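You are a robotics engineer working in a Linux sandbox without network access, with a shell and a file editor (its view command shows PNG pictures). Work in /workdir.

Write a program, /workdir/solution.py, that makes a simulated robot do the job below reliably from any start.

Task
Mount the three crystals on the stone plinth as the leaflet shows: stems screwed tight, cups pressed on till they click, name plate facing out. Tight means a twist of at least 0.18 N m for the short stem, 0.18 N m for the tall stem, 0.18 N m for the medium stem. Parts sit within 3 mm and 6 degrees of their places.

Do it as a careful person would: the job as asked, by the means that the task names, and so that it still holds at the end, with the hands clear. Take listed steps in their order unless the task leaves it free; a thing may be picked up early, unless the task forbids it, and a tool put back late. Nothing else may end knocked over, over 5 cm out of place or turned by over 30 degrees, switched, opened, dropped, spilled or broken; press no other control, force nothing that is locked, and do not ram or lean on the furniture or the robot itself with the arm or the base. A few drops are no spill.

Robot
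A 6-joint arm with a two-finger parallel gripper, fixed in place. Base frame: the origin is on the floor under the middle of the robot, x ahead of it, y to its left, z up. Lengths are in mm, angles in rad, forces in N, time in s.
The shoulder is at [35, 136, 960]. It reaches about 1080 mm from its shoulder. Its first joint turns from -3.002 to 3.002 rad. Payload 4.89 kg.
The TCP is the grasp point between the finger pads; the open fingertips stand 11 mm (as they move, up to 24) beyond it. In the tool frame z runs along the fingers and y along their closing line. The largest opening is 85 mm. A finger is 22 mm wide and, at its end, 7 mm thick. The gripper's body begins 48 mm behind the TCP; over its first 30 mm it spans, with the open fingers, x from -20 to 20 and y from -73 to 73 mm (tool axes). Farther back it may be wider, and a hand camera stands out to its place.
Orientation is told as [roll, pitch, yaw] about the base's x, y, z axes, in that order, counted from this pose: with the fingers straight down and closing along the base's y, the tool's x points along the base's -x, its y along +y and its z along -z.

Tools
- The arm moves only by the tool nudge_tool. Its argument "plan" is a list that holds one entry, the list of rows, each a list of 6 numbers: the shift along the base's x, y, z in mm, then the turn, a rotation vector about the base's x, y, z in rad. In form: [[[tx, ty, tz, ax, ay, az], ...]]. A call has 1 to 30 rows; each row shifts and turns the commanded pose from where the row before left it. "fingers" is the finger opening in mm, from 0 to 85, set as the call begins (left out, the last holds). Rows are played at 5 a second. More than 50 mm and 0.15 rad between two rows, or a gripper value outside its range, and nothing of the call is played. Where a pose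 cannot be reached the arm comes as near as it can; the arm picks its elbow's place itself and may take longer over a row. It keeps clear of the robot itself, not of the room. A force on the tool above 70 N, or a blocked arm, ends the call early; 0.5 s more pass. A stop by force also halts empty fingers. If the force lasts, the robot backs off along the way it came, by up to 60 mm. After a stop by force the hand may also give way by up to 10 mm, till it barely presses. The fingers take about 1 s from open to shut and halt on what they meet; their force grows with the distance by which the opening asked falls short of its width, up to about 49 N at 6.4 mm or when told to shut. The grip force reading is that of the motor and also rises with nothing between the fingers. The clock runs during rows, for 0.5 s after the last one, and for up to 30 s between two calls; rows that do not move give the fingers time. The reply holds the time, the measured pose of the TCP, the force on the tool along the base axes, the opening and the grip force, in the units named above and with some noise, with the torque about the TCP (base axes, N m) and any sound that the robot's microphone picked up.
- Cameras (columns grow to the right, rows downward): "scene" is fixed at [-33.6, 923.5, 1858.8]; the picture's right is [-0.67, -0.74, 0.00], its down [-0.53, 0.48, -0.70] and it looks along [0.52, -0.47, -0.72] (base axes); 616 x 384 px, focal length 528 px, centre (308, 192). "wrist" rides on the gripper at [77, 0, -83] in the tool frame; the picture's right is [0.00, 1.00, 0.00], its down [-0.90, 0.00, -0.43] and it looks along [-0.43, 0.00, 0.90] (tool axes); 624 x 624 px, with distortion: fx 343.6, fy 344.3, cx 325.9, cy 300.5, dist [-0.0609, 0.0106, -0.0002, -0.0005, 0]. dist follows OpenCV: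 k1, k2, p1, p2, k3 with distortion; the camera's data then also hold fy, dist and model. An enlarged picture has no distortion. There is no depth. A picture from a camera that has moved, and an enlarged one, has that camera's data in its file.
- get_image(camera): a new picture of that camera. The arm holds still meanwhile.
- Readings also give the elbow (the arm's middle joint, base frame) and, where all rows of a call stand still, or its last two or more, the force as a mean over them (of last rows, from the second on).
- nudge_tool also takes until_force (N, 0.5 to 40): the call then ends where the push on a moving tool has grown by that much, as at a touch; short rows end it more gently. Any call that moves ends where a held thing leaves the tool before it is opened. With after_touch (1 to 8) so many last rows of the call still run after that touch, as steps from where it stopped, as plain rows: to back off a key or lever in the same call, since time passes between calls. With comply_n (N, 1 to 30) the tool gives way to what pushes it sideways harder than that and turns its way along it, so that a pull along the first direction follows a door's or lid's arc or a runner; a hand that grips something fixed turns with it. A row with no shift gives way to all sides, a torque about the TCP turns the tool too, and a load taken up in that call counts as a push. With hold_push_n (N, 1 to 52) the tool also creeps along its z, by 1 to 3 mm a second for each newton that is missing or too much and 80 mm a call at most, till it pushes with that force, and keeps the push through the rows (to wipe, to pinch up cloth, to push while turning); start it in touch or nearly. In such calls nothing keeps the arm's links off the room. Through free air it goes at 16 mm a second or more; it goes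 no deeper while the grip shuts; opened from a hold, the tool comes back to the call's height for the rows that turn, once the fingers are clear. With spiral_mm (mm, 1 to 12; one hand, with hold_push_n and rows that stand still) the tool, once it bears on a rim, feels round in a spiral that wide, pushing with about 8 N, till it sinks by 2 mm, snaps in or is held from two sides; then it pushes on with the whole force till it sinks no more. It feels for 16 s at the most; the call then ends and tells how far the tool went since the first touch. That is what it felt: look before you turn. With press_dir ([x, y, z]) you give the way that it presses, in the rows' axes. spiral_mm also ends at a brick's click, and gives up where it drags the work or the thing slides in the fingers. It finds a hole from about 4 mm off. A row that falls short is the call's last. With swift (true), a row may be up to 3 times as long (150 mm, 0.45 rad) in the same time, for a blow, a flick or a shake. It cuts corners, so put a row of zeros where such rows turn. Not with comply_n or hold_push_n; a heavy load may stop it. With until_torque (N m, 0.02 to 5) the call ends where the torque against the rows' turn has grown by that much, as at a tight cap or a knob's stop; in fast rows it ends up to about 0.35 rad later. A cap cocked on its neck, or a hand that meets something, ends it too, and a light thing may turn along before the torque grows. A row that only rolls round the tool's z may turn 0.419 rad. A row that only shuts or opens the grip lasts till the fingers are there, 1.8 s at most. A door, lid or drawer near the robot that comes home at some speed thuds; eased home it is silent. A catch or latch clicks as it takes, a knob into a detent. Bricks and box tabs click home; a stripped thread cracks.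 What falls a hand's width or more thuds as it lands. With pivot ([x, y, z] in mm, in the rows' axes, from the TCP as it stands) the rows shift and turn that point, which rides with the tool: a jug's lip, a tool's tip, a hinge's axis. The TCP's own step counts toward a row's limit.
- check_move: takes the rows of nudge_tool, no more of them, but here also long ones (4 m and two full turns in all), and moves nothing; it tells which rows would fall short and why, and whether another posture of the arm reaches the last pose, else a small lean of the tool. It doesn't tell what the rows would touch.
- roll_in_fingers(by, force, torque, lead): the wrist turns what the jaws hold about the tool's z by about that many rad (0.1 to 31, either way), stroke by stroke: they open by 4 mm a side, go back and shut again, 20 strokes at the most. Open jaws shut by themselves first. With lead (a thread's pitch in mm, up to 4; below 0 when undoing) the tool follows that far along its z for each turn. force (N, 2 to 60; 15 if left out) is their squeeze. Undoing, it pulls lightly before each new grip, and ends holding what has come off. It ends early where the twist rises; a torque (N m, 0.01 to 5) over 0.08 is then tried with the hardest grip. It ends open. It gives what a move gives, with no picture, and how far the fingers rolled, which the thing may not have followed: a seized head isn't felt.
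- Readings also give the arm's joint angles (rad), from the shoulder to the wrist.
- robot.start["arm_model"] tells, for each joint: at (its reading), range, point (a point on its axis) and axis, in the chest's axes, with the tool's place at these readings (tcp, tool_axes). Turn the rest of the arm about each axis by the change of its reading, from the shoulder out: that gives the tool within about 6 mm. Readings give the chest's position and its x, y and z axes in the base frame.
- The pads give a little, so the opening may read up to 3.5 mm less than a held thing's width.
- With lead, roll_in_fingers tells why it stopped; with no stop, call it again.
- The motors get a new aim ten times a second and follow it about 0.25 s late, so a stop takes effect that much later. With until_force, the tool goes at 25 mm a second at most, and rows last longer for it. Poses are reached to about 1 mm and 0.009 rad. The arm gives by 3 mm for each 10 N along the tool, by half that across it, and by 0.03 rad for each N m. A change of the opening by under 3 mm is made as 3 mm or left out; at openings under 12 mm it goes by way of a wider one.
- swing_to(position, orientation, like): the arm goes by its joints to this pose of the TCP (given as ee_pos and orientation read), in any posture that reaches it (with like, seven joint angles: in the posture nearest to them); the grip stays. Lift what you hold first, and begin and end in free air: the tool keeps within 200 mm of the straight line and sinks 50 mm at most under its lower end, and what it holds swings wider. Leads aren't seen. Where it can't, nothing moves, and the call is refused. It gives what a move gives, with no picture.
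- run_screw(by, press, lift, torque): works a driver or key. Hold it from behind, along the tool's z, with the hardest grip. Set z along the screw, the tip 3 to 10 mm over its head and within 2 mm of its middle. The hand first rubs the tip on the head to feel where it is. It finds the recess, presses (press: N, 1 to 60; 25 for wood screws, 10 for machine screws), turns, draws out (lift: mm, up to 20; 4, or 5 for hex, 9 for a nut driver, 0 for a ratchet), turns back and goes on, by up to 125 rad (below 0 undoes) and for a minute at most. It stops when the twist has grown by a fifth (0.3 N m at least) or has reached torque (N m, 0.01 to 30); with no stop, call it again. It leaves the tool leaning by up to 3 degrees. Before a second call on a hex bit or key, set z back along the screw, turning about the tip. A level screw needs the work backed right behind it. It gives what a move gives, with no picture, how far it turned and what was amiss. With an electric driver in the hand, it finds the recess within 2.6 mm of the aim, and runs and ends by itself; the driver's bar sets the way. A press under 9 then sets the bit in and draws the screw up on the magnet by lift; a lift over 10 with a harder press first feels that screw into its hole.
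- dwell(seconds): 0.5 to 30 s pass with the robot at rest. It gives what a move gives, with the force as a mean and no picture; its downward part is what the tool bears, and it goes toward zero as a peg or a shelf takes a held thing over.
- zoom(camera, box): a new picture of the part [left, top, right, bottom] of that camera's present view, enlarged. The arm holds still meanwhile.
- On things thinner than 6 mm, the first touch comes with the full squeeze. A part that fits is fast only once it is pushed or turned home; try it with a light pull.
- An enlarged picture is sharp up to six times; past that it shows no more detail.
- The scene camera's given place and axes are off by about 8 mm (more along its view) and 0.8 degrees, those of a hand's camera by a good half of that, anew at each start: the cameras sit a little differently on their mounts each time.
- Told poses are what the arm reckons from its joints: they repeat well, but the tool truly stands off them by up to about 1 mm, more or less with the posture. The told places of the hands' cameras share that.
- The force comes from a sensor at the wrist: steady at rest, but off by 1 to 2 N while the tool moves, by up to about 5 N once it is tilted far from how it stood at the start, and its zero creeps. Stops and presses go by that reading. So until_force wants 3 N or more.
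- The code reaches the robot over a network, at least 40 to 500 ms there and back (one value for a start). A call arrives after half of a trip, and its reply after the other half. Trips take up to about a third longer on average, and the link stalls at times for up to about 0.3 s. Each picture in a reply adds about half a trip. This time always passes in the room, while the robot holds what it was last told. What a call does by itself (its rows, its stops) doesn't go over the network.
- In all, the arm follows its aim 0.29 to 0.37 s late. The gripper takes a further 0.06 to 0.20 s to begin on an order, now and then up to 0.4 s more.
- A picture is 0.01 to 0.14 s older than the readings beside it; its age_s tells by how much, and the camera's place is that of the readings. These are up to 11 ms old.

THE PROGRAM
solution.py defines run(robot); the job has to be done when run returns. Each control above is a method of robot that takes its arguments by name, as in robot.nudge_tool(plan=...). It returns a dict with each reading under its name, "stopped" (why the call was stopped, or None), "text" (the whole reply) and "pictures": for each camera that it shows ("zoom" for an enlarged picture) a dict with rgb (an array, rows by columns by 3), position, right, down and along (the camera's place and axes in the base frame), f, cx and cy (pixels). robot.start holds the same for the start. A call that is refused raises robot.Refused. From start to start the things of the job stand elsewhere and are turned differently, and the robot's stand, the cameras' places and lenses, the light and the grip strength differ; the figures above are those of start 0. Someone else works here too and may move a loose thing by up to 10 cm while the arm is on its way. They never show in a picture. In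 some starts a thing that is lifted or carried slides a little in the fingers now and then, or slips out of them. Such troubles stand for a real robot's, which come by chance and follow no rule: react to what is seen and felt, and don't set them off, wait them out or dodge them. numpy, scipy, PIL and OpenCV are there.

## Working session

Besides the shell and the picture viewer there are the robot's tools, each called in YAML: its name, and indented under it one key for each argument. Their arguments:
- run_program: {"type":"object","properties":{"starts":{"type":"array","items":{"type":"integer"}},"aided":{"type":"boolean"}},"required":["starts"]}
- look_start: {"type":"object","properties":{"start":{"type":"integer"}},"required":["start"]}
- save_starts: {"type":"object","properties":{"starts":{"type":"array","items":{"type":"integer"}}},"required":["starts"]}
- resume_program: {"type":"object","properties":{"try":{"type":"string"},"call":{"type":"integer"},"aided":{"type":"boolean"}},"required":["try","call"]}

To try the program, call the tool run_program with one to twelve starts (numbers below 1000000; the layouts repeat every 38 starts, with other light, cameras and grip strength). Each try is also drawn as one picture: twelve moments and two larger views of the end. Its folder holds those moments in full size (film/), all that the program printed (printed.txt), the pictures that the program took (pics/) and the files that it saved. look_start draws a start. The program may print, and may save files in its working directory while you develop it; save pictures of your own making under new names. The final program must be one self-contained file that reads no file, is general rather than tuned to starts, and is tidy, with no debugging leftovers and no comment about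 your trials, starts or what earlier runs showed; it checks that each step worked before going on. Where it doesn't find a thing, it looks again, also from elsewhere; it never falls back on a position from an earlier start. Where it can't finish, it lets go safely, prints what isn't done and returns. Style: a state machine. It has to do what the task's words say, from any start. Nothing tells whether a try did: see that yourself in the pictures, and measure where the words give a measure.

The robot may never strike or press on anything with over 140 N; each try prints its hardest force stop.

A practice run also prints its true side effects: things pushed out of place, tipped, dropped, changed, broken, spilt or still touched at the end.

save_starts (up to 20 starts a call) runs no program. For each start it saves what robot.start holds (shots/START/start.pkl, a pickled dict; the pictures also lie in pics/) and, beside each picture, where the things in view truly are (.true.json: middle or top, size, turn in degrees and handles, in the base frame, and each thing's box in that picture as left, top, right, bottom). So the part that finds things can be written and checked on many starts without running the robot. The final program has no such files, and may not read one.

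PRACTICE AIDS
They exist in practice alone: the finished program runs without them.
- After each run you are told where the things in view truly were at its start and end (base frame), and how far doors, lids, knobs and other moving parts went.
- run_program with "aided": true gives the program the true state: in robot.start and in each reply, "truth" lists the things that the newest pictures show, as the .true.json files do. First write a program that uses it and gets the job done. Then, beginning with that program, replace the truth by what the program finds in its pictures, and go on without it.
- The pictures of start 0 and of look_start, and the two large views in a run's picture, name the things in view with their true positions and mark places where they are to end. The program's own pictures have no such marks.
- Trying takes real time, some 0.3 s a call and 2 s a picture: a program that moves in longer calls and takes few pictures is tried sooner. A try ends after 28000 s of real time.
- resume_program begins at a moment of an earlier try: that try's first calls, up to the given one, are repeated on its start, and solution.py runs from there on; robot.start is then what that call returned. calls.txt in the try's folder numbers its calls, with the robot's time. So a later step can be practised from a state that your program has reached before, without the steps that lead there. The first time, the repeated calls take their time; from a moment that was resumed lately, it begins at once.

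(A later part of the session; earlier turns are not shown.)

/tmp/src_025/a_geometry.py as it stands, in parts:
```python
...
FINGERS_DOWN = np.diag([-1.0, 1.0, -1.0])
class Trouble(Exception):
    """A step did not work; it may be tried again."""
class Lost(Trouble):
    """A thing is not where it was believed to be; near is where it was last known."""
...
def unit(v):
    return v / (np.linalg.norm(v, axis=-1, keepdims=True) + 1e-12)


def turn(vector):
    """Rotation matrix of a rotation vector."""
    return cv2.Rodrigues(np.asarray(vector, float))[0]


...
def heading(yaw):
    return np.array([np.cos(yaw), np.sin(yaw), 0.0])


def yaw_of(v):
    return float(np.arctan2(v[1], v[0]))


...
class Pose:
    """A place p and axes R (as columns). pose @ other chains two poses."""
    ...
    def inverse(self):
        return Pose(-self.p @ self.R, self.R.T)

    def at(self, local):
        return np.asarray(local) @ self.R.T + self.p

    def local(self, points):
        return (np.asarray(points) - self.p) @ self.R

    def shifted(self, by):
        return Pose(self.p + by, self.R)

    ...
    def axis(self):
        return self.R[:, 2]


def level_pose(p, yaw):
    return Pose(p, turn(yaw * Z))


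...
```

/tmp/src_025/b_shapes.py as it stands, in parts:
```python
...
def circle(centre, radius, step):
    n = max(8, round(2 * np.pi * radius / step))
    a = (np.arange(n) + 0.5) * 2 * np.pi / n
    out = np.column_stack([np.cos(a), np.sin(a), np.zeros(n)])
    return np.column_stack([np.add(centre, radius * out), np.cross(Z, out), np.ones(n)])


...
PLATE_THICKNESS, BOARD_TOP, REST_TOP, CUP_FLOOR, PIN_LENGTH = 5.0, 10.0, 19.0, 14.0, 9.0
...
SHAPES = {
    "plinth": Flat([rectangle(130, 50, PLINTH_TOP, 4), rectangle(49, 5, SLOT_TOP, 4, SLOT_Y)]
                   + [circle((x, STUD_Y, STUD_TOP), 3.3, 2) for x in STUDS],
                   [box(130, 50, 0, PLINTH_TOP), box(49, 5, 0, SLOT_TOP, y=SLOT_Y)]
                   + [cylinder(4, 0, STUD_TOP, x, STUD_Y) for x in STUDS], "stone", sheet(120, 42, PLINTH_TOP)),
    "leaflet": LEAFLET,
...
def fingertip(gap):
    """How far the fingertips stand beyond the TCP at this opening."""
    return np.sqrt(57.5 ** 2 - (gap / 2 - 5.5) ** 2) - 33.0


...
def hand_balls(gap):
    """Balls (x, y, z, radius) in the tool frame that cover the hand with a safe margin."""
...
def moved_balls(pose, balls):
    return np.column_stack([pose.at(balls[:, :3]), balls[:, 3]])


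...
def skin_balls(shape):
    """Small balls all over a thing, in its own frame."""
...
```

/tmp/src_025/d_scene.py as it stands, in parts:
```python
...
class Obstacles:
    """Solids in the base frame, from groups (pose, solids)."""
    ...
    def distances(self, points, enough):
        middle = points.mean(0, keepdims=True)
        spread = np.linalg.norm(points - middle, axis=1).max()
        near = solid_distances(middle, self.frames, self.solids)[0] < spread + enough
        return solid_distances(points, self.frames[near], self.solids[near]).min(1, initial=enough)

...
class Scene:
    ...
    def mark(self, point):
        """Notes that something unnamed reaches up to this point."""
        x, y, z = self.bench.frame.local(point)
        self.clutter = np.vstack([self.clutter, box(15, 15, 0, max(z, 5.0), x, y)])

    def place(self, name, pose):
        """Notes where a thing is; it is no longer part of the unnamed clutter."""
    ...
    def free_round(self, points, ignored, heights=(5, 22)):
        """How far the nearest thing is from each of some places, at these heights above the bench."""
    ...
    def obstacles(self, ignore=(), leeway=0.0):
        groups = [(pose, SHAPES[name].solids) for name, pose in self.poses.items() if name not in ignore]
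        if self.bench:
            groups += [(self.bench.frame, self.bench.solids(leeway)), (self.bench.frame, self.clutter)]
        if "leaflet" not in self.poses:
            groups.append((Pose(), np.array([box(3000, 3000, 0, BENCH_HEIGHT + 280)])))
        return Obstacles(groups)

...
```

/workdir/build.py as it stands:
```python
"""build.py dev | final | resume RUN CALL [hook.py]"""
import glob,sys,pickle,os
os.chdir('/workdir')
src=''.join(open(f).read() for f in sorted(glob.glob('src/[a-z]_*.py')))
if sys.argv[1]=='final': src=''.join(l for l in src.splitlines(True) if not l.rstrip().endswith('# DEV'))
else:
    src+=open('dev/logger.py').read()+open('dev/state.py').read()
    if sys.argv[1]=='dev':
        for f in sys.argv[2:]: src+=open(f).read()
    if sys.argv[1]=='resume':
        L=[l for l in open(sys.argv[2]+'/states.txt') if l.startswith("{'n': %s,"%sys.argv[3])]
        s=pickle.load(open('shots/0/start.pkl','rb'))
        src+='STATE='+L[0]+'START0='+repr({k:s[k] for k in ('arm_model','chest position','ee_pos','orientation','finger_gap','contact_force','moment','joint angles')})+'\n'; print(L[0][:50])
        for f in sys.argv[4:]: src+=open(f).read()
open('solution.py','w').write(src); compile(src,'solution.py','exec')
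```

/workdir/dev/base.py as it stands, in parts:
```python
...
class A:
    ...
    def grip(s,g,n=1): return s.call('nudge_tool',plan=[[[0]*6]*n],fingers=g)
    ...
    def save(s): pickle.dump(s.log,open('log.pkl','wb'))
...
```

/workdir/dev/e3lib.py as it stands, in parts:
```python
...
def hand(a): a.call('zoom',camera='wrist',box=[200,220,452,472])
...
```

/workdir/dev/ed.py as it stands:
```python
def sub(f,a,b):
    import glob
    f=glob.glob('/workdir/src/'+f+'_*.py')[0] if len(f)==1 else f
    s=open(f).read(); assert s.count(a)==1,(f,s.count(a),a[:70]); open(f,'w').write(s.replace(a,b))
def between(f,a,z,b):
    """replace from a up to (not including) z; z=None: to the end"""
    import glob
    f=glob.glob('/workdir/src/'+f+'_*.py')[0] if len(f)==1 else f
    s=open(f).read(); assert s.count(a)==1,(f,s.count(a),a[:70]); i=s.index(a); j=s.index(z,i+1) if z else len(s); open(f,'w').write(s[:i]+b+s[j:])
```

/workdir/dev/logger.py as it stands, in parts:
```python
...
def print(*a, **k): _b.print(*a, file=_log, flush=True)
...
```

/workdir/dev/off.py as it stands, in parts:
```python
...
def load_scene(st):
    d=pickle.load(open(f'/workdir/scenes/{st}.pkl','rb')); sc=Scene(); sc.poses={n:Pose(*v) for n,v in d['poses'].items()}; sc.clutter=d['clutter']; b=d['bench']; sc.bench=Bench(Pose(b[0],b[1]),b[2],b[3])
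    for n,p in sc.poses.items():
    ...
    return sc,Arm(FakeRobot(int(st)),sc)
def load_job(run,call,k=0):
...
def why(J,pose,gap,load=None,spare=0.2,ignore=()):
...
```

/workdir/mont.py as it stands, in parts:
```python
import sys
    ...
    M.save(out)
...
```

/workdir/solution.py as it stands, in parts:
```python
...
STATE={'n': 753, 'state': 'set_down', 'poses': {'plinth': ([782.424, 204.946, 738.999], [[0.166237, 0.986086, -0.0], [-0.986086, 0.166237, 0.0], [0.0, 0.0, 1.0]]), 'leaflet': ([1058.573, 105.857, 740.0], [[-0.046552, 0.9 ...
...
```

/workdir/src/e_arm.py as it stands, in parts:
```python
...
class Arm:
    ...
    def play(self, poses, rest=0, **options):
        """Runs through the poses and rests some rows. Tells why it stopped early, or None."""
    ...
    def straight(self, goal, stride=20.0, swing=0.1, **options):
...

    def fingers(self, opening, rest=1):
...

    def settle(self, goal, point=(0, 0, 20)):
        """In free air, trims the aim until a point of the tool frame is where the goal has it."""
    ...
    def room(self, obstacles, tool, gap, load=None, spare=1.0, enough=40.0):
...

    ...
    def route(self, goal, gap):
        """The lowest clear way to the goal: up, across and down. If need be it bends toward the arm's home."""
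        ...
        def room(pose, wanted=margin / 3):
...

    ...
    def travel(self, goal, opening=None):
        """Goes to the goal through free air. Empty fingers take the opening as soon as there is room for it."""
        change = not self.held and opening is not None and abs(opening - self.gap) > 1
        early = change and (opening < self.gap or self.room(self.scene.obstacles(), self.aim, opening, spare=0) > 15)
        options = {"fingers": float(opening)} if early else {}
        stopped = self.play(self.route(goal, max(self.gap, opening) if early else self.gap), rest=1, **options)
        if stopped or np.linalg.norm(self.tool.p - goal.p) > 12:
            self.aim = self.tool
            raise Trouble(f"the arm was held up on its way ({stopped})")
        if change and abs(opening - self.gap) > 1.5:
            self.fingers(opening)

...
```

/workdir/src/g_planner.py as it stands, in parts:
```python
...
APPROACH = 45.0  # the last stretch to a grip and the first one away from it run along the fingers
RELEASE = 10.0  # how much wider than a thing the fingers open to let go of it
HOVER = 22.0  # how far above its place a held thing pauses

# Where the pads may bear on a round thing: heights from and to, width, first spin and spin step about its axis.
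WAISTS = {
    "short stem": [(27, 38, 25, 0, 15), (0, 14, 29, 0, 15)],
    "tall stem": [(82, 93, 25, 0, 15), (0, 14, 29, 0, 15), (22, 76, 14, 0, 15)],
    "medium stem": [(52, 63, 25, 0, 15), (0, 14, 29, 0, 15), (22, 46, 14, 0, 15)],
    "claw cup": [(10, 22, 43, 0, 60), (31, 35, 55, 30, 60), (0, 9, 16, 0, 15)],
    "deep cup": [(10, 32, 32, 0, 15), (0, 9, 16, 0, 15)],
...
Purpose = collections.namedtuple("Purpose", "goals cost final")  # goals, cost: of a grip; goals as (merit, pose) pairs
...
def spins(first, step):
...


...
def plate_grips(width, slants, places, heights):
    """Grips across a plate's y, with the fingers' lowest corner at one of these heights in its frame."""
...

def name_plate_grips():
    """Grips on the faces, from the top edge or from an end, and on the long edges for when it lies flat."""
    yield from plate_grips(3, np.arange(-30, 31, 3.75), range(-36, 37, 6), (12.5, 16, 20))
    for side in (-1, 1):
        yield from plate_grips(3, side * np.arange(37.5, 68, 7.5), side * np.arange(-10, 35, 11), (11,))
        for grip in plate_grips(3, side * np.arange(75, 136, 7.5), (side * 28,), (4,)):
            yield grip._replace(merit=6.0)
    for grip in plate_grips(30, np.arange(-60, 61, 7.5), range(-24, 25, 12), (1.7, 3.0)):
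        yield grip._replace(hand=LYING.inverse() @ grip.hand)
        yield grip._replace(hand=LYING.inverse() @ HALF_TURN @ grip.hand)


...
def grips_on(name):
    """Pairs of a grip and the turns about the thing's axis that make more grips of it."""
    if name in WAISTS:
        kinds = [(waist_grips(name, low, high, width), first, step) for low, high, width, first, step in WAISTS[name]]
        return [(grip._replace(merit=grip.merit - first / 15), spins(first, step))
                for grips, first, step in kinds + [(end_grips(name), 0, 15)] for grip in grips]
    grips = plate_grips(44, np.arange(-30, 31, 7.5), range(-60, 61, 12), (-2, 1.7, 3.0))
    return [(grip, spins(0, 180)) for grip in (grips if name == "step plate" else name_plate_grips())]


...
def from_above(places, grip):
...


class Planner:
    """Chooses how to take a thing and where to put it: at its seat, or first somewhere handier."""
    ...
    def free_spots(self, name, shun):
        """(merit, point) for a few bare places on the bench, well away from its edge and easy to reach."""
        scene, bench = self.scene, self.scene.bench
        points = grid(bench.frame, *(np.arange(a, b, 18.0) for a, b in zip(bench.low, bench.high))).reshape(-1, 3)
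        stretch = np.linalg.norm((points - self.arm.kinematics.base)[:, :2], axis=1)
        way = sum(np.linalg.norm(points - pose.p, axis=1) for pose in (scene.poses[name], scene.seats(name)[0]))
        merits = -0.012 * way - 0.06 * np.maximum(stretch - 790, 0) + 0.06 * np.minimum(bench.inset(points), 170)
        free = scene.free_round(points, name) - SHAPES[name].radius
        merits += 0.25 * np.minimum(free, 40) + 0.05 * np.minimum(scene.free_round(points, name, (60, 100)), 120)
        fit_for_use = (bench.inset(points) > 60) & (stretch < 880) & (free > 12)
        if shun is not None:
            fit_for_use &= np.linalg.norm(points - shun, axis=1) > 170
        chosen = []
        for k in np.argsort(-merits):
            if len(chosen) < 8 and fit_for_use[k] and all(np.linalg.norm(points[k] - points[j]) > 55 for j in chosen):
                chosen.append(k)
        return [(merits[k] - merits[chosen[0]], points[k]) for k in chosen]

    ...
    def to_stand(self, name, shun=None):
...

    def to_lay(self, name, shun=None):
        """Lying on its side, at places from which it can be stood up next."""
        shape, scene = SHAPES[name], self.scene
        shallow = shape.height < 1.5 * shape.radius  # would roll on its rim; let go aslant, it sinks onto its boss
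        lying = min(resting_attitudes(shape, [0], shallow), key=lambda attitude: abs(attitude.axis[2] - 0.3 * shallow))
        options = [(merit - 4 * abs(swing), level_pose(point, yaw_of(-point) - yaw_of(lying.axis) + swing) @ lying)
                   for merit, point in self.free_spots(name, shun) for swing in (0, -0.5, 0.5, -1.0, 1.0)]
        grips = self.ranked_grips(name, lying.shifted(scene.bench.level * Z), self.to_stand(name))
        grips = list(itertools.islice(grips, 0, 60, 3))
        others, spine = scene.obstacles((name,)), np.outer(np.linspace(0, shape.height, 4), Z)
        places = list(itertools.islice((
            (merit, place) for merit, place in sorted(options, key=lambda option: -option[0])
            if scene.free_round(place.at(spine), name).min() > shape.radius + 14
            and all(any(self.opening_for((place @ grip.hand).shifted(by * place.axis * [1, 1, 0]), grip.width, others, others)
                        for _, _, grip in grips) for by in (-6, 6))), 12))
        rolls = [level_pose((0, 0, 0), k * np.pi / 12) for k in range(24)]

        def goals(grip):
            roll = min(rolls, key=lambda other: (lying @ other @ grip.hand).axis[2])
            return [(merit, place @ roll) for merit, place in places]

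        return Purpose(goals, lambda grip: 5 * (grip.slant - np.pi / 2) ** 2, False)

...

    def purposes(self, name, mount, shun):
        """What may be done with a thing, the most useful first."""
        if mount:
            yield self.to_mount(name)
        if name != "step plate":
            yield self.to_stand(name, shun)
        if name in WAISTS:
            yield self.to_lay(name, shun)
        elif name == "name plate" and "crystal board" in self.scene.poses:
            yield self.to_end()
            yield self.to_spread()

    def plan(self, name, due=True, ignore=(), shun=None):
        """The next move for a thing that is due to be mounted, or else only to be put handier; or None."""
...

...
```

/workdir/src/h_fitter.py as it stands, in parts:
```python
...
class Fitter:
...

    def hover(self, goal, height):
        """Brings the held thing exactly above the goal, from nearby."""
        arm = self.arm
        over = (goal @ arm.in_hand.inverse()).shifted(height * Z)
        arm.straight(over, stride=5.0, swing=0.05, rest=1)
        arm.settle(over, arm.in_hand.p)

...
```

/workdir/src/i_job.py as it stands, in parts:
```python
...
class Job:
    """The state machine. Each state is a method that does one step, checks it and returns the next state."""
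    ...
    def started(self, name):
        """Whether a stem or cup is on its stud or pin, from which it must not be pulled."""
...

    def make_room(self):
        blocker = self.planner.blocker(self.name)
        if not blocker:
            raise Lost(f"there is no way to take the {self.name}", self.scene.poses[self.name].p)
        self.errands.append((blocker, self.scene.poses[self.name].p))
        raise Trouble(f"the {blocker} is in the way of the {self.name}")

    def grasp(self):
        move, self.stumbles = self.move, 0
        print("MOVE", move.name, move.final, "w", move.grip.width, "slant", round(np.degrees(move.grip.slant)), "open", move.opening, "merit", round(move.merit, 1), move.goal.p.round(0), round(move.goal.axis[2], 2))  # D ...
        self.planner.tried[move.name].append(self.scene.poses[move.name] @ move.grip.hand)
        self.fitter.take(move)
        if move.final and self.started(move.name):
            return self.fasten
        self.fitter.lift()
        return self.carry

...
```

```bash
cd /workdir && python - <<'E'
exec(open('/workdir/dev/ed.py').read())
sub('g',"""        options = [(merit - 4 * abs(swing), level_pose(point, yaw_of(-point) - yaw_of(lying.axis) + swing) @ lying)
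                   for merit, point in self.free_spots(name, shun) for swing in (0, -0.5, 0.5, -1.0, 1.0)]
""","""        outward = yaw_of(lying.axis if shallow else -lying.axis)
        options = [(merit - 4 * abs(swing), level_pose(point, yaw_of(point) - outward + swing) @ lying)
                   for merit, point in self.free_spots(name, shun) for swing in (0, -0.5, 0.5, -1.0, 1.0, -1.5, 1.5)]
""")
sub('g',"for by in (-6, 6))), 12))","for by in (-6, 6))), 24))")
s=open('src/g_planner.py').read().rstrip('\n')+'''

    def escapes(self, name):
        """Level shifts by which a thing could slide, those first that give it the most room."""
        scene, pose, shape = self.scene, self.scene.poses[name], SHAPES[name]
        skin, others = moved_balls(pose.shifted(3 * Z), skin_balls(shape)), scene.obstacles((name,))
        gap, inset = min(others.gap(skin), 0) - 1, min(scene.bench.inset(skin[:, :3]).min() - 1, 70)

        def clear(shift):
            return others.gap(skin + [*shift, 0]) > gap and scene.bench.inset(skin[:, :3] + shift).min() > inset

        def worth(shift):
            points = skin[:, :3] + shift
            stretch = np.linalg.norm((points - self.arm.kinematics.base)[:, :2], axis=1)
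            return np.mean(np.minimum(scene.free_round(points, name, (5, 22, 60)), 40) - 0.3 * np.maximum(stretch, 760)
                           + 0.3 * np.minimum(scene.bench.inset(points), 150)) - 0.05 * np.linalg.norm(shift)

        ways = map(heading, yaw_of(pose.axis if name in WAISTS else pose.R[:, 0]) + np.arange(24) * np.pi / 12)
        runs = [list(itertools.takewhile(clear, np.outer(np.arange(10, 81, 10), way)))[1:] for way in ways]
        return sorted((max(shifts, key=worth) for shifts in runs if shifts), key=worth, reverse=True)

    def shove(self, name):
        """(tool, shift) by which the shut fingertips can push a thing out of a corner, or None."""
        arm, scene, pose, shape = self.arm, self.scene, self.scene.poses[name], SHAPES[name]
        itself, others, everything = Obstacles([(pose, shape.solids)]), scene.obstacles((name,)), scene.obstacles()
        tips, levels = hand_balls(0)[hand_balls(0)[:, 3] < 6], pose.at(skin_balls(shape)[:, :3])[:, 2]
        leans = [np.eye(3)] + [turn(tilt * heading(k * np.pi / 4)) for tilt in (0.25, 0.5, 0.75) for k in range(8)]
        for shift, level, lean, quarter in itertools.product(
                self.escapes(name), np.arange(levels.min() + 1.7, levels.max() - 1, 4)[:8], leans, range(4)):
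            way = unit(shift)
            R = lean @ turn((yaw_of(way) + quarter * np.pi / 2) * Z) @ FINGERS_DOWN
            tool = Pose(pose.at(shape.patch.mean(0)) - fingertip(0) * R[:, 2] - (shape.size + 20) * way, R)
            tool = tool.shifted((level - tool.at(tips[:, :3])[:, 2].min()) * Z)
            for _ in range(8):
                tool = tool.shifted((itself.gap(moved_balls(tool, tips)) - RUN_UP) * way)
            ends = [tool.shifted(t * shift) for t in np.linspace(1, 0, 9)] + [tool.shifted(shift + 25 * Z)]
            if (itself.gap(moved_balls(tool.shifted(3 * RUN_UP * way), tips)) < -2
                    and all(arm.room(everything, tool.shifted(up * Z), 0, spare=0.6, enough=1) > 0 for up in (0, 8, 18, 30, APPROACH))
                    and all(arm.room(others, end, 0, spare=0.6, enough=1) > 0 for end in ends)):
                return tool, shift
        return None


'''
open('src/g_planner.py','w').write(s)
sub('g',"HOVER = 22.0  # how far above its place a held thing pauses\n","HOVER = 22.0  # how far above its place a held thing pauses\nRUN_UP = 3.0  # how far from a thing the fingertips start that are to push it\n")
sub('h',"    def hover(self, goal, height):",'''    def shove(self, name, tool, shift):
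        """Pushes a thing gently along with the shut fingertips."""
        arm, over, way = self.arm, tool.shifted(APPROACH * Z), unit(shift)
        arm.travel(over, 0)
        arm.settle(over)
        if arm.straight(tool, stride=3.0, until_force=4.0):
            arm.straight(arm.aim.shifted(1.2 * Z))
        if arm.aim.p[2] > tool.p[2] + 5:
            self.scene.mark(arm.tool.at(fingertip(0) * Z))
            raise Trouble(f"the fingers met something beside the {name}")
        arm.straight(arm.aim.shifted(shift), stride=2.5, until_force=12.0)
        self.scene.place(name, self.scene.poses[name].shifted(max((arm.tool.p - tool.p) @ way - RUN_UP, 0) * way))
        arm.straight(arm.aim.shifted(-RUN_UP * way))
        arm.straight(arm.aim.shifted(25 * Z), stride=5.0)

    def hover(self, goal, height):''')
between('i',"    def make_room(self):","    def grasp(self):",'''    def make_room(self):
        """For a part that cannot be taken: has a neighbour moved, or pushes the part itself out of its corner."""
        name, point = self.name, self.scene.poses[self.name].p
        blocker = self.planner.blocker(name)
        if blocker:
            self.errands.append((blocker, point))
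            raise Trouble(f"the {blocker} is in the way of the {name}")
        push = not self.started(name) and self.planner.shove(name)
        if not push:
            raise Lost(f"there is no way to take the {name}", point)
        self.fitter.shove(name, *push)
        raise Trouble(f"the {name} had to be pushed clear")

''')
E
cat > /tmp/ov.py <<'E'
exec(open('/workdir/dev/off.py').read())
for run,call in (('024_start18',815),('024_start23',800)):
    J=load_job(run,call); n=J.name; p=J.scene.poses[n]
    t=time.time(); m=J.planner.plan(n)
    print(run,n,m and (m.grip.width,np.degrees(m.grip.slant),m.merit,m.goal.p,m.goal.axis),time.time()-t)
for run,call in (('024_start25',107),('024_start27',186)):
    J=load_job(run,call); n=J.name; p=J.scene.poses[n]
    t=time.time(); print(n,p.p,p.R[:,0],p.axis,[s.round()[:2] for s in J.planner.escapes(n)][:8]); r=J.planner.shove(n)
    print(r and (r[0].at(fingertip(0)*Z),r[0].axis,r[0].R[:,0],r[1]),time.time()-t)
E
OMP_NUM_THREADS=1 timeout 500 python /tmp/ov.py
```

```text
024_start18 wide cup (16, np.float64(135.0), np.float64(-0.2593940242767072), array([647.9 , 388.45, 758.26]), array([0.83, 0.5 , 0.26])) 3.964336395263672
024_start23 wide cup (16, np.float64(119.99999999999999), np.float64(3.300257562528878), array([655.67,   2.2 , 758.15]), array([0.97, 0.  , 0.26])) 2.3220763206481934
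step plate [ 613.07 -357.04  752.05] [-0.08  1.   -0.  ] [0.57 0.05 0.82] [array([  3., -40.]), array([ -4., -20.]), array([ -9., -18.]), array([-2., 20.]), array([-13., -15.]), array([-7., 19.]), array([-16., -11.]), array([-11.,  16.])]
(array([ 606.23, -235.53,  757.07]), array([-0.68,  0.  , -0.73]), array([-0.73, -0.08,  0.68]), array([  3.18, -39.87,   0.  ])) 1.0425710678100586
short stem [ 926.82 -270.19  756.38] [ 0.03 -0.08 -1.  ] [-0.54  0.84 -0.08] [array([-67., -22.]), array([-59., -38.]), array([-80.,  -4.]), array([-53., -60.]), array([-78.,  17.]), array([-27., -53.]), array([-12., -59.]), array([  3., -60.])]
None 12.44167685508728
```

```bash
cd /workdir && grep -v "^#" runs/024_start27/log.txt | sed -n '/TEST DROP short/,$p' | grep -v "JUDGE\|MISFIT\|recover\|FLAT" | cut -c1-150 | head -24; cat dev/o11.py
```

```text
Setback: TEST DROP short stem at [ 775. -402.  831.].
== search short stem (call 144, cpu 129, real 631)
PARTS {'shor': 0.53}
== locate short stem (call 180, cpu 142, real 694)
INSPECT short stem 0.73 [ 0.3 -0.3 -0.1] err[1.1,-0.6,1.2] tilt 95/95
== decide short stem (call 186, cpu 143, real 713)
== make_room short stem (call 186, cpu 144, real 715)
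Setback: there is no way to take the short stem.
== search short stem (call 186, cpu 151, real 723)
PARTS {'shor': np.float64(0.36)}
== locate short stem (call 222, cpu 189, real 825)
INSPECT short stem 0.62 [-0.2 -0.2  0.3] err[0.9,-0.6,1.3] tilt 94/95
== decide short stem (call 228, cpu 189, real 852)
== make_room short stem (call 228, cpu 191, real 854)
Setback: there is no way to take the short stem.
== search short stem (call 228, cpu 198, real 861)
PARTS {'shor': np.float64(0.33)}
== locate short stem (call 264, cpu 234, real 952)
INSPECT short stem 0.71 [-0.2 -0.4  0.7] err[0.8,-0.7,1.4] tilt 94/95
== decide short stem (call 270, cpu 235, real 977)
== make_room short stem (call 270, cpu 236, real 979)
Setback: there is no way to take the short stem.
== search short stem (call 270, cpu 244, real 986)
PARTS {'shor': np.float64(0.31)}
"""o11.py RUN ... : pictures of the inspection before the first make_room"""
exec(open('/workdir/dev/off.py').read())
ims=[]
for run in sys.argv[1:]:
    run,_,occ=run.partition(':')
    D=Data('/workdir/runs/'+run); a=[s for s in states(run) if s['state']=='make_room'][int(occ or 0)]
    J=Job(FakeRobot(D.start)); dev_restore(J,a); D.arm.optics=J.arm.optics; n=a['name']; p=J.scene.poses[n]
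    loc=[s for s in states(run) if s['state']=='locate' and s['n']<a['n']][-1]['n']
    ks=[k for k,r in enumerate(D.rec) if r['n']>loc][:3]; TRUTH.update(D.rec[ks[-1]]['truth'])
    print(run,a['n'],n,p.p,p.axis,dev_err(n,p))
    ims+=[draw(D.view(k),[(n,p)],(p.at(SHAPES[n].middle),SHAPES[n].size+28),300) for k in ks]
mont(ims,'/tmp/m.png',3 if len(ims)<10 else 6,1 if len(ims)<10 else 0.85)
```

```bash
cd /workdir && OMP_NUM_THREADS=1 python dev/o11.py 024_start27 024_start25; cat > /tmp/ov.py <<'E'
exec(open('/workdir/dev/off.py').read())
J=load_job('024_start27',186); n=J.name; p=J.scene.poses[n]; sc=J.scene
c=p.at(SHAPES[n].middle); print(sc.bench.inset(c), np.linalg.norm((c-J.arm.kinematics.base)[:2]), sc.bench.frame.R[:,0], sc.bench.frame.local(c), sc.bench.low, sc.bench.high)
C=sc.clutter; W=sc.bench.frame.at(C[:,:3])-c; k=np.linalg.norm(W[:,:2],axis=1)<70; print(np.column_stack([W[k,:2],2*C[k,2]]).round().tolist())
for tilt in (0,0.25,0.5,0.75,1.0):
    print(tilt,[ (lambda w: w if isinstance(w,str) and 0 else w[0])(why(J,Pose(c+40*Z,turn(tilt*heading(k*np.pi/4))@FINGERS_DOWN),0,spare=0.6,ignore=(n,))) for k in range(8)])
E
OMP_NUM_THREADS=1 timeout 500 python /tmp/ov.py
```

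```text
024_start27 186 short stem [ 926.82 -270.19  756.38] [-0.54  0.84 -0.08] err[1.1,-0.6,1.2] tilt 95/95
024_start25 107 step plate [ 613.07 -357.04  752.05] [0.57 0.05 0.82] err[-0.5,0.1,0.1] tilt 35/34 yaw+179.6
336.6183787340865 887.3885835392468 [ 0.71 -0.71 -0.  ] [ 69.35 483.31  14.1 ] [-267.27 -512.4 ] [ 436.64 1305.45]
[[-35.0, 55.0, 114.0], [-24.0, 66.0, 114.0], [-24.0, 43.0, 138.0], [-12.0, 54.0, 138.0], [-1.0, 66.0, 138.0], [-1.0, 43.0, 138.0], [10.0, 54.0, 138.0], [22.0, 66.0, 138.0], [10.0, 32.0, 138.0], [22.0, 43.0, 138.0], [33.0, 54.0, 126.0], [21.0, 20.0, 114.0], [33.0, 32.0, 114.0], [44.0, 43.0, 114.0], [33.0, 9.0, 90.0], [44.0, 20.0, 90.0], [55.0, 32.0, 78.0], [55.0, 9.0, 54.0], [67.0, 20.0, 54.0]]
0 [(-23.2, 'clutter', 'hand'), (-23.2, 'clutter', 'hand'), (-23.2, 'clutter', 'hand'), (-23.2, 'clutter', 'hand'), (-23.2, 'clutter', 'hand'), (-23.2, 'clutter', 'hand'), (-23.2, 'clutter', 'hand'), (-23.2, 'clutter', 'hand')]
0.25 [(-19.1, 'clutter', 'hand'), 'u', 'u', (-33.4, 'clutter', 'hand'), (-29.1, 'clutter', 'hand'), (-26.8, 'clutter', 'hand'), (-20.7, 'clutter', 'hand'), (-14.6, 'clutter', 'hand')]
0.5 ['u', 'u', 'u', 'u', (-31.2, 'clutter', 'hand'), (-32.9, 'clutter', 'hand'), (-20.1, 'clutter', 'hand'), (-12.6, 'clutter', 'hand')]
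0.75 ['u', 'u', 'u', 'u', (-35.8, 'clutter', 'hand'), (-29.0, 'clutter', 'hand'), (-17.8, 'clutter', 'hand'), (-9.6, 'clutter', 'fingers')]
1.0 ['u', 'u', 'u', 'u', (-44.9, 'clutter', 'hand'), (-34.4, 'clutter', 'hand'), (-13.0, 'clutter', 'hand'), (-11.0, 'clutter', 'fingers')]
```

View /tmp/m.png

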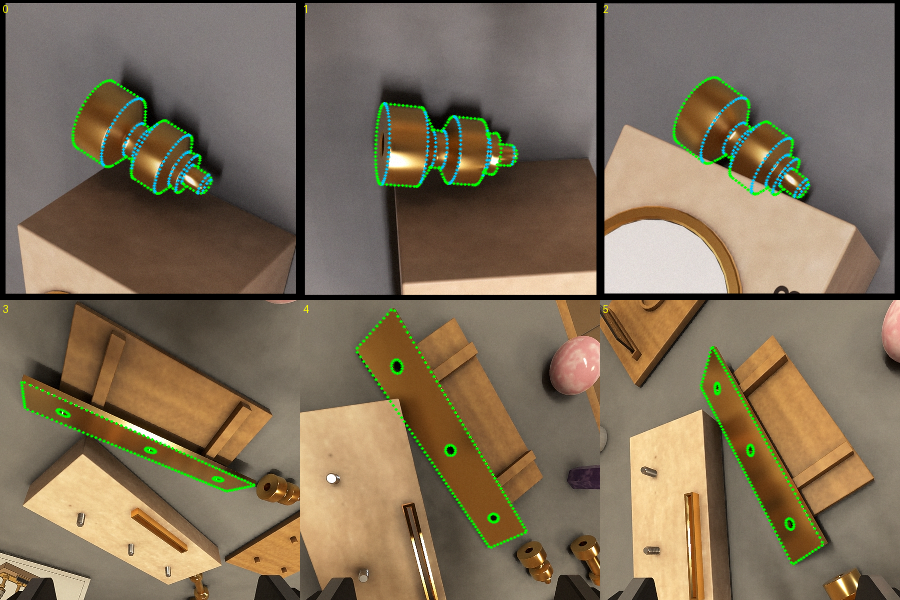

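```bash
cd /workdir && python - <<'E'
exec(open('/workdir/dev/ed.py').read())
between('g',"    def escapes(self, name):",None,'''    def escapes(self, name):
        """(point, shift) for pushes under which a thing could slide or swing, those first that give it the most room."""
        scene, pose, shape = self.scene, self.scene.poses[name], SHAPES[name]
        skin, others = moved_balls(pose.shifted(3 * Z), skin_balls(shape))[:, :3], scene.obstacles((name,))
        gap, inset = others.distances(skin, 0.0).min() - 1, min(scene.bench.inset(skin).min() - 1, 70)
        centre, along = pose.at(shape.patch.mean(0)), yaw_of(pose.axis if name in WAISTS else pose.R[:, 0])
        spread = np.mean(np.sum((skin - centre)[:, :2] ** 2, axis=1))

        def worth(points):
            stretch = np.linalg.norm((points - self.arm.kinematics.base)[:, :2], axis=1)
            free = np.minimum(scene.free_round(points, name, (5, 22, 60)), 40)
            return free.min() + np.mean(free + 0.3 * np.minimum(scene.bench.inset(points), 150) - 0.3 * np.maximum(stretch, 760))

        options = []
        for way, share in itertools.product(map(heading, along + np.arange(24) * np.pi / 12), (0, -0.6, 0.6)):
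            across = np.cross(Z, way)
            lever, run = share * np.abs((skin - centre) @ across).max(), []
            for length in range(10, 81 - 30 * bool(share), 10):
                swing = -length * lever / (spread + lever ** 2)
                points = centre + (skin - centre) @ turn(swing * Z).T + (length + swing * lever) * way
                if abs(swing) > 1.2 or others.distances(points, 0.0).min() < gap or scene.bench.inset(points).min() < inset:
                    break
                run.append((worth(points) - 0.05 * length - 5 * abs(share), centre + lever * across, length * way))
            options += sorted(run[1:], key=lambda option: option[0])[-1:]
        return [option[1:] for option in sorted(options, key=lambda option: -option[0])]

    def shove(self, name):
        """(tool, shift) by which the shut fingertips can push a thing out of a corner, or None."""
        arm, scene, pose, shape = self.arm, self.scene, self.scene.poses[name], SHAPES[name]
        itself, others, everything = Obstacles([(pose, shape.solids)]), scene.obstacles((name,)), scene.obstacles()
        tips, levels = hand_balls(0)[hand_balls(0)[:, 3] < 6], pose.at(skin_balls(shape)[:, :3])[:, 2]
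        leans = [np.eye(3)] + [turn(tilt * heading(k * np.pi / 4)) for tilt in (0.3, 0.6, 0.9) for k in range(8)]

        def clear(obstacles, poses):
            return all(arm.room(obstacles, other, 0, spare=0.6, enough=1) > 0 for other in poses)

        for (point, shift), level, lean, quarter in itertools.product(
                self.escapes(name), np.arange(levels.min() + 1.7, levels.max() - 1, 5)[:5], leans, range(4)):
            way = unit(shift)
            R = lean @ turn((yaw_of(way) + quarter * np.pi / 2) * Z) @ FINGERS_DOWN
            tool = Pose(point - fingertip(0) * R[:, 2] - (shape.size + 20) * way, R)
            tool = tool.shifted((level - tool.at(tips[:, :3])[:, 2].min()) * Z)
            for _ in range(8):
                tool = tool.shifted((itself.gap(moved_balls(tool, tips)) - RUN_UP) * way)
            if (itself.gap(moved_balls(tool.shifted(3 * RUN_UP * way), tips)) < -2
                    and clear(everything, (tool.shifted(up * Z) for up in (0, 8, 18, 30, APPROACH)))
                    and clear(others, (tool.shifted(t * shift + up * Z) for up in (0, 25) for t in np.linspace(1, 0, 9)))):
                return tool, shift
        return None


''')
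E
cat > /tmp/ov.py <<'E'
exec(open('/workdir/dev/off.py').read())
for run,call in (('024_start25',107),('024_start27',186)):
    J=load_job(run,call); n=J.name; p=J.scene.poses[n]
    t=time.time(); print(n,p.p,[((a-p.p).round()[:2].tolist(),s.round()[:2].tolist()) for a,s in J.planner.escapes(n)][:6]); r=J.planner.shove(n)
    print(r and (r[0].at(fingertip(0)*Z),r[0].axis,r[0].R[:,0],r[1]),time.time()-t)
E
OMP_NUM_THREADS=1 timeout 500 python /tmp/ov.py; grep -o "{'n': 107, 'state': '[a-z_]*'" runs/024_start25/states.txt
```

```text
step plate [ 613.07 -357.04  752.05] [([3.0, 0.0], [3.0, -40.0]), ([3.0, 0.0], [-4.0, -20.0]), ([38.0, 24.0], [11.0, -16.0]), ([30.0, 10.0], [7.0, -19.0]), ([15.0, 1.0], [3.0, -40.0]), ([31.0, -5.0], [-7.0, -39.0])]
(array([ 606.02, -232.95,  759.98]), array([-0.21,  0.21, -0.96]), array([-0.98, -0.1 ,  0.19]), array([  3.18, -39.87,   0.  ])) 3.072819471359253
short stem [ 926.82 -270.19  756.38] [([-12.0, 17.0], [-59.0, -38.0]), ([-12.0, 17.0], [-47.0, -52.0]), ([-12.0, 17.0], [-27.0, -53.0]), ([-12.0, 17.0], [-67.0, -22.0]), ([-12.0, 17.0], [-14.0, -68.0]), ([-12.0, 17.0], [4.0, -80.0])]
(array([ 885.9 , -227.91,  759.51]), array([ 0.55,  0.55, -0.62]), array([-0.73,  0.68, -0.04]), array([ 59.51, -53.46,   0.  ])) 16.92326021194458
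{'n': 107, 'state': 'decide'
{'n': 107, 'state': 'make_room'
{'n': 107, 'state': 'recover'
{'n': 107, 'state': 'search'
```

```bash
cd /workdir && python - <<'E'
exec(open('/workdir/dev/ed.py').read())
sub('g',"(0, -0.6, 0.6)):","(0, -0.33, 0.33, -0.7, 0.7)):")
sub('g',"return free.min() + np.mean(free + 0.3 * np.minimum(scene.bench.inset(points), 150) - 0.3 * np.maximum(stretch, 760))","return free.min() + np.mean(free + 0.2 * (np.minimum(scene.bench.inset(points), 100) - np.maximum(stretch, 760)))")
E
OMP_NUM_THREADS=1 timeout 500 python /tmp/ov.py; cat > /tmp/ov2.py <<'E'
exec(open('/workdir/dev/off.py').read())
J=load_job('024_start25',107); sc=J.scene; p=sc.poses['step plate']
import matplotlib; matplotlib.use('Agg'); import matplotlib.pyplot as plt
for n,q in sc.poses.items():
    if 'leaf' in n: continue
    s=q.at(skin_balls(SHAPES[n])[:,:3]); plt.plot(s[:,0],s[:,1],'.',ms=2)
c=sc.bench.frame.at(sc.clutter[:,:3]); plt.plot(c[:,0],c[:,1],'ks'); plt.axis('equal'); plt.xlim(p.p[0]-200,p.p[0]+200); plt.ylim(p.p[1]-200,p.p[1]+200); plt.savefig('/tmp/m.png',dpi=80)
E
python /tmp/ov2.py
```

```text
step plate [ 613.07 -357.04  752.05] [([3.0, 0.0], [3.0, -40.0]), ([10.0, 1.0], [3.0, -40.0]), ([3.0, 0.0], [-4.0, -20.0]), ([44.0, 28.0], [11.0, -16.0]), ([34.0, 11.0], [7.0, -19.0]), ([17.0, 1.0], [3.0, -40.0])]
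(array([ 606.02, -232.95,  759.98]), array([-0.21,  0.21, -0.96]), array([-0.98, -0.1 ,  0.19]), array([  3.18, -39.87,   0.  ])) 5.142127275466919
short stem [ 926.82 -270.19  756.38] [([-12.0, 17.0], [-47.0, -52.0]), ([-12.0, 17.0], [-59.0, -38.0]), ([-12.0, 17.0], [-27.0, -53.0]), ([-12.0, 17.0], [-14.0, -68.0]), ([-12.0, 17.0], [-67.0, -22.0]), ([-12.0, 17.0], [4.0, -80.0])]
(array([ 885.9 , -227.91,  759.51]), array([ 0.55,  0.55, -0.62]), array([-0.73,  0.68, -0.04]), array([ 59.51, -53.46,   0.  ])) 25.990472078323364Traceback (most recent call last):
  File "/tmp/ov2.py", line 3, in <module>
    import matplotlib; matplotlib.use('Agg'); import matplotlib.pyplot as plt
    ^^^^^^^^^^^^^^^^^
ModuleNotFoundError: No module named 'matplotlib'
```

```bash
cd /workdir && cat >> dev/off.py <<'E'
def topview(sc,c,r=200,extra=()):
    im=np.full((600,600,3),255,np.uint8); k=300/r
    P=lambda q:(int(300+(q[0]-c[0])*k),int(300-(q[1]-c[1])*k))
    for q in sc.bench.frame.at(sc.clutter[:,:3]): cv2.circle(im,P(q),int(12*k),(170,170,170),-1)
    for i,(n,q) in enumerate(sc.poses.items()):
        col=[int(v) for v in np.random.default_rng(i).integers(0,200,3)]
        for s in q.at(skin_balls(SHAPES[n])[:,:3]): cv2.circle(im,P(s),1,col,-1)
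    for s in extra: cv2.circle(im,P(s),2,(255,0,0),-1)
    return im
E
cat > /tmp/ov2.py <<'E'
exec(open('/workdir/dev/off.py').read())
J=load_job('024_start25',107); sc=J.scene; p=sc.poses['step plate']
Image.fromarray(topview(sc,p.p)).save('/tmp/m.png')
E
python /tmp/ov2.py
```

```text
(no output)
```

View /tmp/m.png

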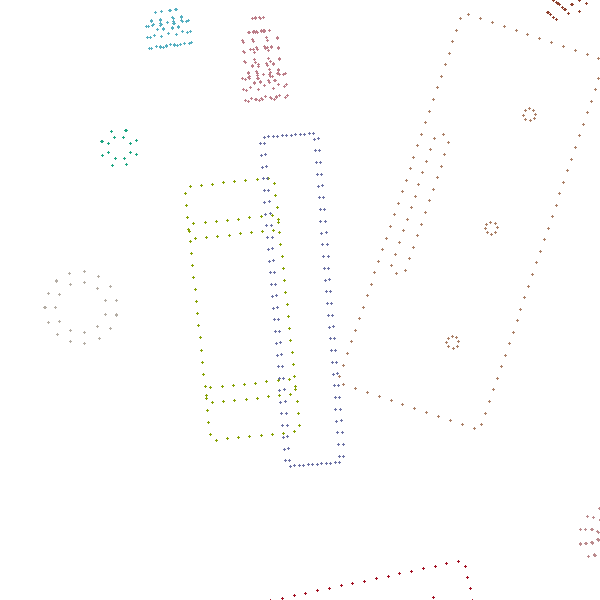

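```bash
cd /workdir && python - <<'E'
exec(open('/workdir/dev/ed.py').read())
sub('g',"def name_plate_grips():",'''def step_plate_grips():
    """Grips on the long edges, and on the faces for when it leans on something."""
    yield from plate_grips(44, np.arange(-30, 31, 7.5), range(-60, 61, 12), (-2, 1.7, 3.0))
    on_edge = Pose((0, PLATE_THICKNESS / 2, 22), turn(np.pi / 2 * X))
    for grip in plate_grips(PLATE_THICKNESS, (-15, 0, 15), range(-84, 85, 12), (24, 30, 33, 36)):
        yield grip._replace(hand=on_edge.inverse() @ grip.hand, slant=np.pi / 2)


def name_plate_grips():''')
sub('g','''    grips = plate_grips(44, np.arange(-30, 31, 7.5), range(-60, 61, 12), (-2, 1.7, 3.0))
    return [(grip, spins(0, 180)) for grip in (grips if name == "step plate" else name_plate_grips())]''',
'''    return [(grip, spins(0, 180)) for grip in (step_plate_grips() if name == "step plate" else name_plate_grips())]''')
sub('g','''    def purposes(self, name, mount, shun):''','''    def to_tip(self):
        """The step plate held by its faces, with one long edge on a free part of the bench, so that it sinks flat."""
        places = [(merit, level_pose(point + 22 * np.sin(0.65) * Z, k * np.pi / 6) @ Pose(R=turn(side * 0.65 * X)))
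                  for merit, point in self.free_spots("step plate", None) for k in range(12) for side in (-1, 1)]
        return Purpose(lambda grip: from_above(places, grip), lambda grip: 0.0 if grip.width < 20 else np.inf, False)

    def purposes(self, name, mount, shun):''')
sub('g','''        if name != "step plate":
            yield self.to_stand(name, shun)
''','''        yield self.to_tip() if name == "step plate" else self.to_stand(name, shun)
''')
E
cat > /tmp/ov.py <<'E'
exec(open('/workdir/dev/off.py').read())
for run,call in (('024_start25',107),):
    J=load_job(run,call); n=J.name; p=J.scene.poses[n]
    print(J.planner.free_spots(n,None))
    t=time.time(); m=J.planner.plan(n)
    print(run,n,m and (m.grip.width,m.grip.hand.p,m.opening,m.merit,m.goal.p,m.goal.axis),time.time()-t)
for st in range(38):
    try: sc,arm=load_scene(st)
    except Exception as e: continue
    print(st,len(Planner(arm,sc).free_spots('step plate',None)),end='; ')
E
OMP_NUM_THREADS=1 timeout 500 python /tmp/ov.py
```

```text
[(np.float64(0.0), array([505.25, 529.7 , 739.17]))]
024_start25 step plate (5.0, array([-36.  ,  38.42,   2.5 ]), 8.6, np.float64(-0.6461274864447489), array([505.25, 529.7 , 752.49]), array([ 0.61, -0.  ,  0.8 ])) 0.42851924896240234
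0 2; 8 0; 10 0; 11 3; 12 3; 13 0; 14 1; 19 6; 20 1; 21 6; 30 2; 36 0; 37 3; 
```

```bash
cd /workdir && python - <<'E'
exec(open('/workdir/dev/ed.py').read())
sub('g',"free = scene.free_round(points, name) - SHAPES[name].radius","free = scene.free_round(points, name) - min(SHAPES[name].radius, 48)")
sub('g','''for k in range(12) for side in (-1, 1)]
''','''for k in range(12) for side in (-1, 1)]
        spine = np.outer(np.linspace(-90, 90, 10), X)
        places = [(merit, place) for merit, place in places if self.scene.bench.inset(place.at(spine)).min() > 40
                  and self.scene.free_round(place.at(spine), "step plate").min() > 42]
''')
E
cat >> /tmp/ov.py <<'E'
    print(len(Planner(arm,sc).to_tip().goals(m.grip)),end=' | ')
E
OMP_NUM_THREADS=1 timeout 500 python /tmp/ov.py; python build.py resume runs/024_start25 107; cat > dev/h_stop.py <<'E'
# dev: stop once the part of the resumed state is mounted
_loc=Job.locate
def locate(s):
    return s.withdraw if STATE['name'] in s.scene.mounted else _loc(s)
Job.locate=locate; Job.PATIENCE=9
E
python build.py resume runs/024_start25 107 dev/h_stop.py
```

```text
[(np.float64(0.0), array([846.81,  25.41, 739.17])), (np.float64(-1.9240889089468638), array([ 918.62, -190.66,  739.17])), (np.float64(-3.4060208095440636), array([ 828.45, -388.58,  739.17])), (np.float64(-3.966034484907551), array([900.84,  61.36, 739.17])), (np.float64(-5.280928853543774), array([ 846.52, -316.59,  739.17])), (np.float64(-5.824937202432746), array([522.87,  97.69, 739.17])), (np.float64(-6.558845227594485), array([ 864.56, -262.61,  739.17])), (np.float64(-6.63720130969153), array([918.89, 115.34, 739.17]))]
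024_start25 step plate (5.0, array([-36.  ,  38.42,   2.5 ]), 8.6, np.float64(-6.491362162510856), array([522.87,  97.69, 752.49]), array([ 0.52, -0.3 ,  0.8 ])) 0.6440644264221191
0 8; 10 | 8 8; 10 | 10 7; 14 | 11 8; 18 | 12 8; 14 | 13 8; 16 | 14 8; 6 | 19 8; 24 | 20 8; 8 | 21 8; 30 | 30 8; 14 | 36 6; 6 | 37 8; 28 | {'n': 107, 'state': 'decide', 'poses': {'plinth': 
{'n': 107, 'state': 'decide', 'poses': {'plinth': 
```

resume_program:
  try: "024_start25"
  call: 107
  aided: true

```text
start 25: the program ran to its end; ended at 273 s after 45 calls; force stops 0; side effects: none; picture: runs/026_start25/film.png
truly, at the start (base frame, mm): stone plinth middle [728.0, -305.0, 764.0], turned -109.0 degrees; step plate middle [575.0, -363.0, 761.0], turned -84.0 degrees; name plate middle [713.0, -604.0, 765.0], turned -78.0 degrees; rose quartz ball middle [468.0, -362.0, 764.0], turned 70.0 degrees; amethyst point middle [493.0, -256.0, 778.0], turned -43.0 degrees; selenite tower middle [819.0, -514.0, 774.0], turned -61.0 degrees; short stem middle [589.0, -196.0, 753.0], turned 164.0 degrees; claw cup middle [488.0, -63.0, 757.0], turned 96.0 degrees; tall stem middle [818.0, -127.0, 753.0], turned -132.0 degrees; deep cup middle [905.0, -65.0, 756.0], turned 87.0 degrees; medium stem middle [522.0, -148.0, 753.0], turned 170.0 degrees; wide cup middle [663.0, 76.0, 750.0], turned 124.0 degrees; plate rest middle [575.0, -363.0, 749.0], turned -84.0 degrees
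truly, at the end (base frame, mm): stone plinth middle [728.0, -305.0, 764.0], turned -109.0 degrees; step plate middle [741.0, -310.0, 776.0], turned -108.0 degrees; name plate middle [713.0, -604.0, 765.0], turned -78.0 degrees; rose quartz ball middle [468.0, -362.0, 764.0], turned 70.0 degrees; amethyst point middle [493.0, -256.0, 778.0], turned -43.0 degrees; selenite tower middle [819.0, -514.0, 774.0], turned -61.0 degrees; short stem middle [589.0, -196.0, 753.0], turned 164.0 degrees; claw cup middle [488.0, -63.0, 757.0], turned 96.0 degrees; tall stem middle [818.0, -127.0, 753.0], turned -132.0 degrees; deep cup middle [905.0, -65.0, 756.0], turned 87.0 degrees; medium stem middle [522.0, -148.0, 753.0], turned 170.0 degrees; wide cup middle [663.0, 76.0, 750.0], turned 124.0 degrees; plate rest middle [575.0, -363.0, 749.0], turned -84.0 degrees
```

```bash
cd /workdir && grep -v "^#\|^==" runs/026_start25/log.txt | cut -c1-150; python build.py resume runs/024_start27 186 dev/h_stop.py
```

```text
MISFIT step plate 136.1 -21.1 0.729
MISFIT step plate 136.1 -21.1 0.729
MOVE step plate False w 5.0 slant 90 open 8.6 merit -6.5 [523.  98. 752.] 0.8
LAST LOOK step plate 0.2 0.84 err[-0.5,0.1,0.1] tilt 35/34 yaw+179.6
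LOWERED step plate 7.1
INSPECT step plate 0.74 [  1.1  -0.4 -13.8] err[-0.4,0.4,-0.8] tilt 0/1 yaw+179.8
MISFIT step plate 460.5 -31.4 0.184
MISFIT step plate 460.5 -31.4 0.184
MOVE step plate True w 44 slant 0 open 60 merit 6.4 [ 741. -309.  773.] 1.0
LAST LOOK step plate 0.3 0.75 err[-0.4,0.4,-0.8] tilt 0/1 yaw+179.8
UNDER 1.1 -0.6 [525.2  97.2 759.2]
HOLD step plate stay 0.83 0.7 slid 0.85 1.9 held: err[-0.1,0.3,-0.8] tilt 0/1 yaw+179.7 seen: err[-0.4,0.1,-0.7] tilt 0/1 yaw+179.7
HOLD step plate stay 0.8 0.6 slid 0.8 0.9 held: err[-0.3,0.2,-0.8] tilt 0/1 yaw+179.6 seen: err[-0.5,-0.0,-0.8] tilt 0/1 yaw+179.6
PLINTH 0.87 1.1 err[-0.7,0.2,-0.3] tilt 0/0 yaw+0.3
LOWERED step plate 2.5
INSPECT step plate 0.82 [-0.4 -0.2  0.9] err[-0.9,0.5,0.6] tilt 0/0 yaw+179.6
MISFIT step plate 0.5 0.9 0.004
MISFIT step plate 0.5 0.9 0.004
Mounted: step plate.
Not done: short stem, tall stem, medium stem, claw cup, deep cup, wide cup, rose quartz ball, amethyst point, selenite tower, name plate.
{'n': 186, 'state': 'decide', 'poses': {'plinth': 
```

resume_program:
  try: "024_start27"
  call: 186
  aided: true

```text
start 27: the program ran to its end; ended at 671 s after 49 calls; force stops 0; side effects: none; picture: runs/027_start27/film.png
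truly, at the start (base frame, mm): stone plinth middle [539.0, -469.0, 764.0], turned -148.0 degrees; step plate middle [417.0, -365.0, 761.0], turned -128.0 degrees; name plate middle [451.0, -711.0, 765.0], turned -128.0 degrees; rose quartz ball middle [256.0, -526.0, 764.0], turned 49.0 degrees; amethyst point middle [172.0, -706.0, 778.0], turned 91.0 degrees; selenite tower middle [353.0, -678.0, 784.0], turned -172.0 degrees; short stem middle [868.0, -306.0, 753.0], turned 38.0 degrees; claw cup middle [794.0, -213.0, 757.0], turned -87.0 degrees; tall stem middle [721.0, -133.0, 753.0], turned 96.0 degrees; deep cup middle [691.0, -365.0, 766.0], turned -29.0 degrees; medium stem middle [562.0, -250.0, 753.0], turned 126.0 degrees; wide cup middle [603.0, -177.0, 750.0], turned 169.0 degrees; plate rest middle [417.0, -365.0, 749.0], turned -128.0 degrees; peg board middle [690.0, -286.0, 749.0], turned -135.0 degrees
truly, at the end (base frame, mm): stone plinth middle [539.0, -469.0, 764.0], turned -148.0 degrees; step plate middle [547.0, -481.0, 776.0], turned -148.0 degrees; name plate middle [451.0, -711.0, 765.0], turned -128.0 degrees; rose quartz ball middle [256.0, -526.0, 764.0], turned 49.0 degrees; amethyst point middle [172.0, -706.0, 778.0], turned 91.0 degrees; selenite tower middle [353.0, -678.0, 784.0], turned -172.0 degrees; short stem middle [911.0, -247.0, 753.0], turned -147.0 degrees; claw cup middle [794.0, -213.0, 757.0], turned -87.0 degrees; tall stem middle [721.0, -133.0, 753.0], turned 96.0 degrees; deep cup middle [691.0, -365.0, 766.0], turned -29.0 degrees; medium stem middle [562.0, -250.0, 753.0], turned 126.0 degrees; wide cup middle [603.0, -177.0, 750.0], turned 169.0 degrees; plate rest middle [418.0, -366.0, 749.0],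 turned -128.0 degrees; peg board middle [690.0, -286.0, 749.0], turned -135.0 degrees
```

```bash
cd /workdir && head -14 runs/027_start27/log.txt | cut -c1-190
```

```text
== decide short stem (call 186, cpu 0, real 219)
MISFIT short stem 354.6 -22.7 1.653
MISFIT short stem 354.6 -22.7 1.653
== make_room short stem (call 186, cpu 3, real 221)
Setback: there is no room where the hand should go.
== recover short stem (call 186, cpu 32, real 250)
== locate short stem (call 186, cpu 32, real 250)
#187 t360 travel<look_round<inspect 11 | [926.8,-113.4,981.9] [-0.506,0.070,0.199] F[-0.1,-0.5,-1.6] M[-0.08,-0.02,-0.01] g85.2/0 
#188 pic0 look_round<inspect<locate
#189 t363 travel<look_round<inspect 11 | [792.2,-180.3,908.9] [-0.430,-0.783,0.159] F[0.4,-0.8,-0.7] M[0.02,-0.03,0.04] g85.2/0 
#190 pic1 look_round<inspect<locate
#191 t366 travel<look_round<inspect 12 | [896.9,-305.5,892.9] [0.421,-0.304,-0.267] F[-2.6,-0.4,1.4] M[-0.01,-0.20,-0.13] g85.2/0 
#192 pic2 look_round<inspect<locate
RIVALS [0.65, 0.27, 0.65, 0.28]
```

```bash
cd /workdir && python - <<'E'
exec(open('/workdir/dev/ed.py').read())
sub('e','''        early = change and (opening < self.gap or self.room(self.scene.obstacles(), self.aim, opening, spare=0) > 15)
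        options = {"fingers": float(opening)} if early else {}
        stopped = self.play(self.route(goal, max(self.gap, opening) if early else self.gap), rest=1, **options)
''','''        if change and self.room(self.scene.obstacles(), self.aim, opening, spare=0) > 15:
            self.fingers(opening)
        stopped = self.play(self.route(goal, round(self.gap)), rest=1)
''')
E
python build.py resume runs/024_start27 186 dev/h_stop.py
```

```text
{'n': 186, 'state': 'decide', 'poses': {'plinth': 
```

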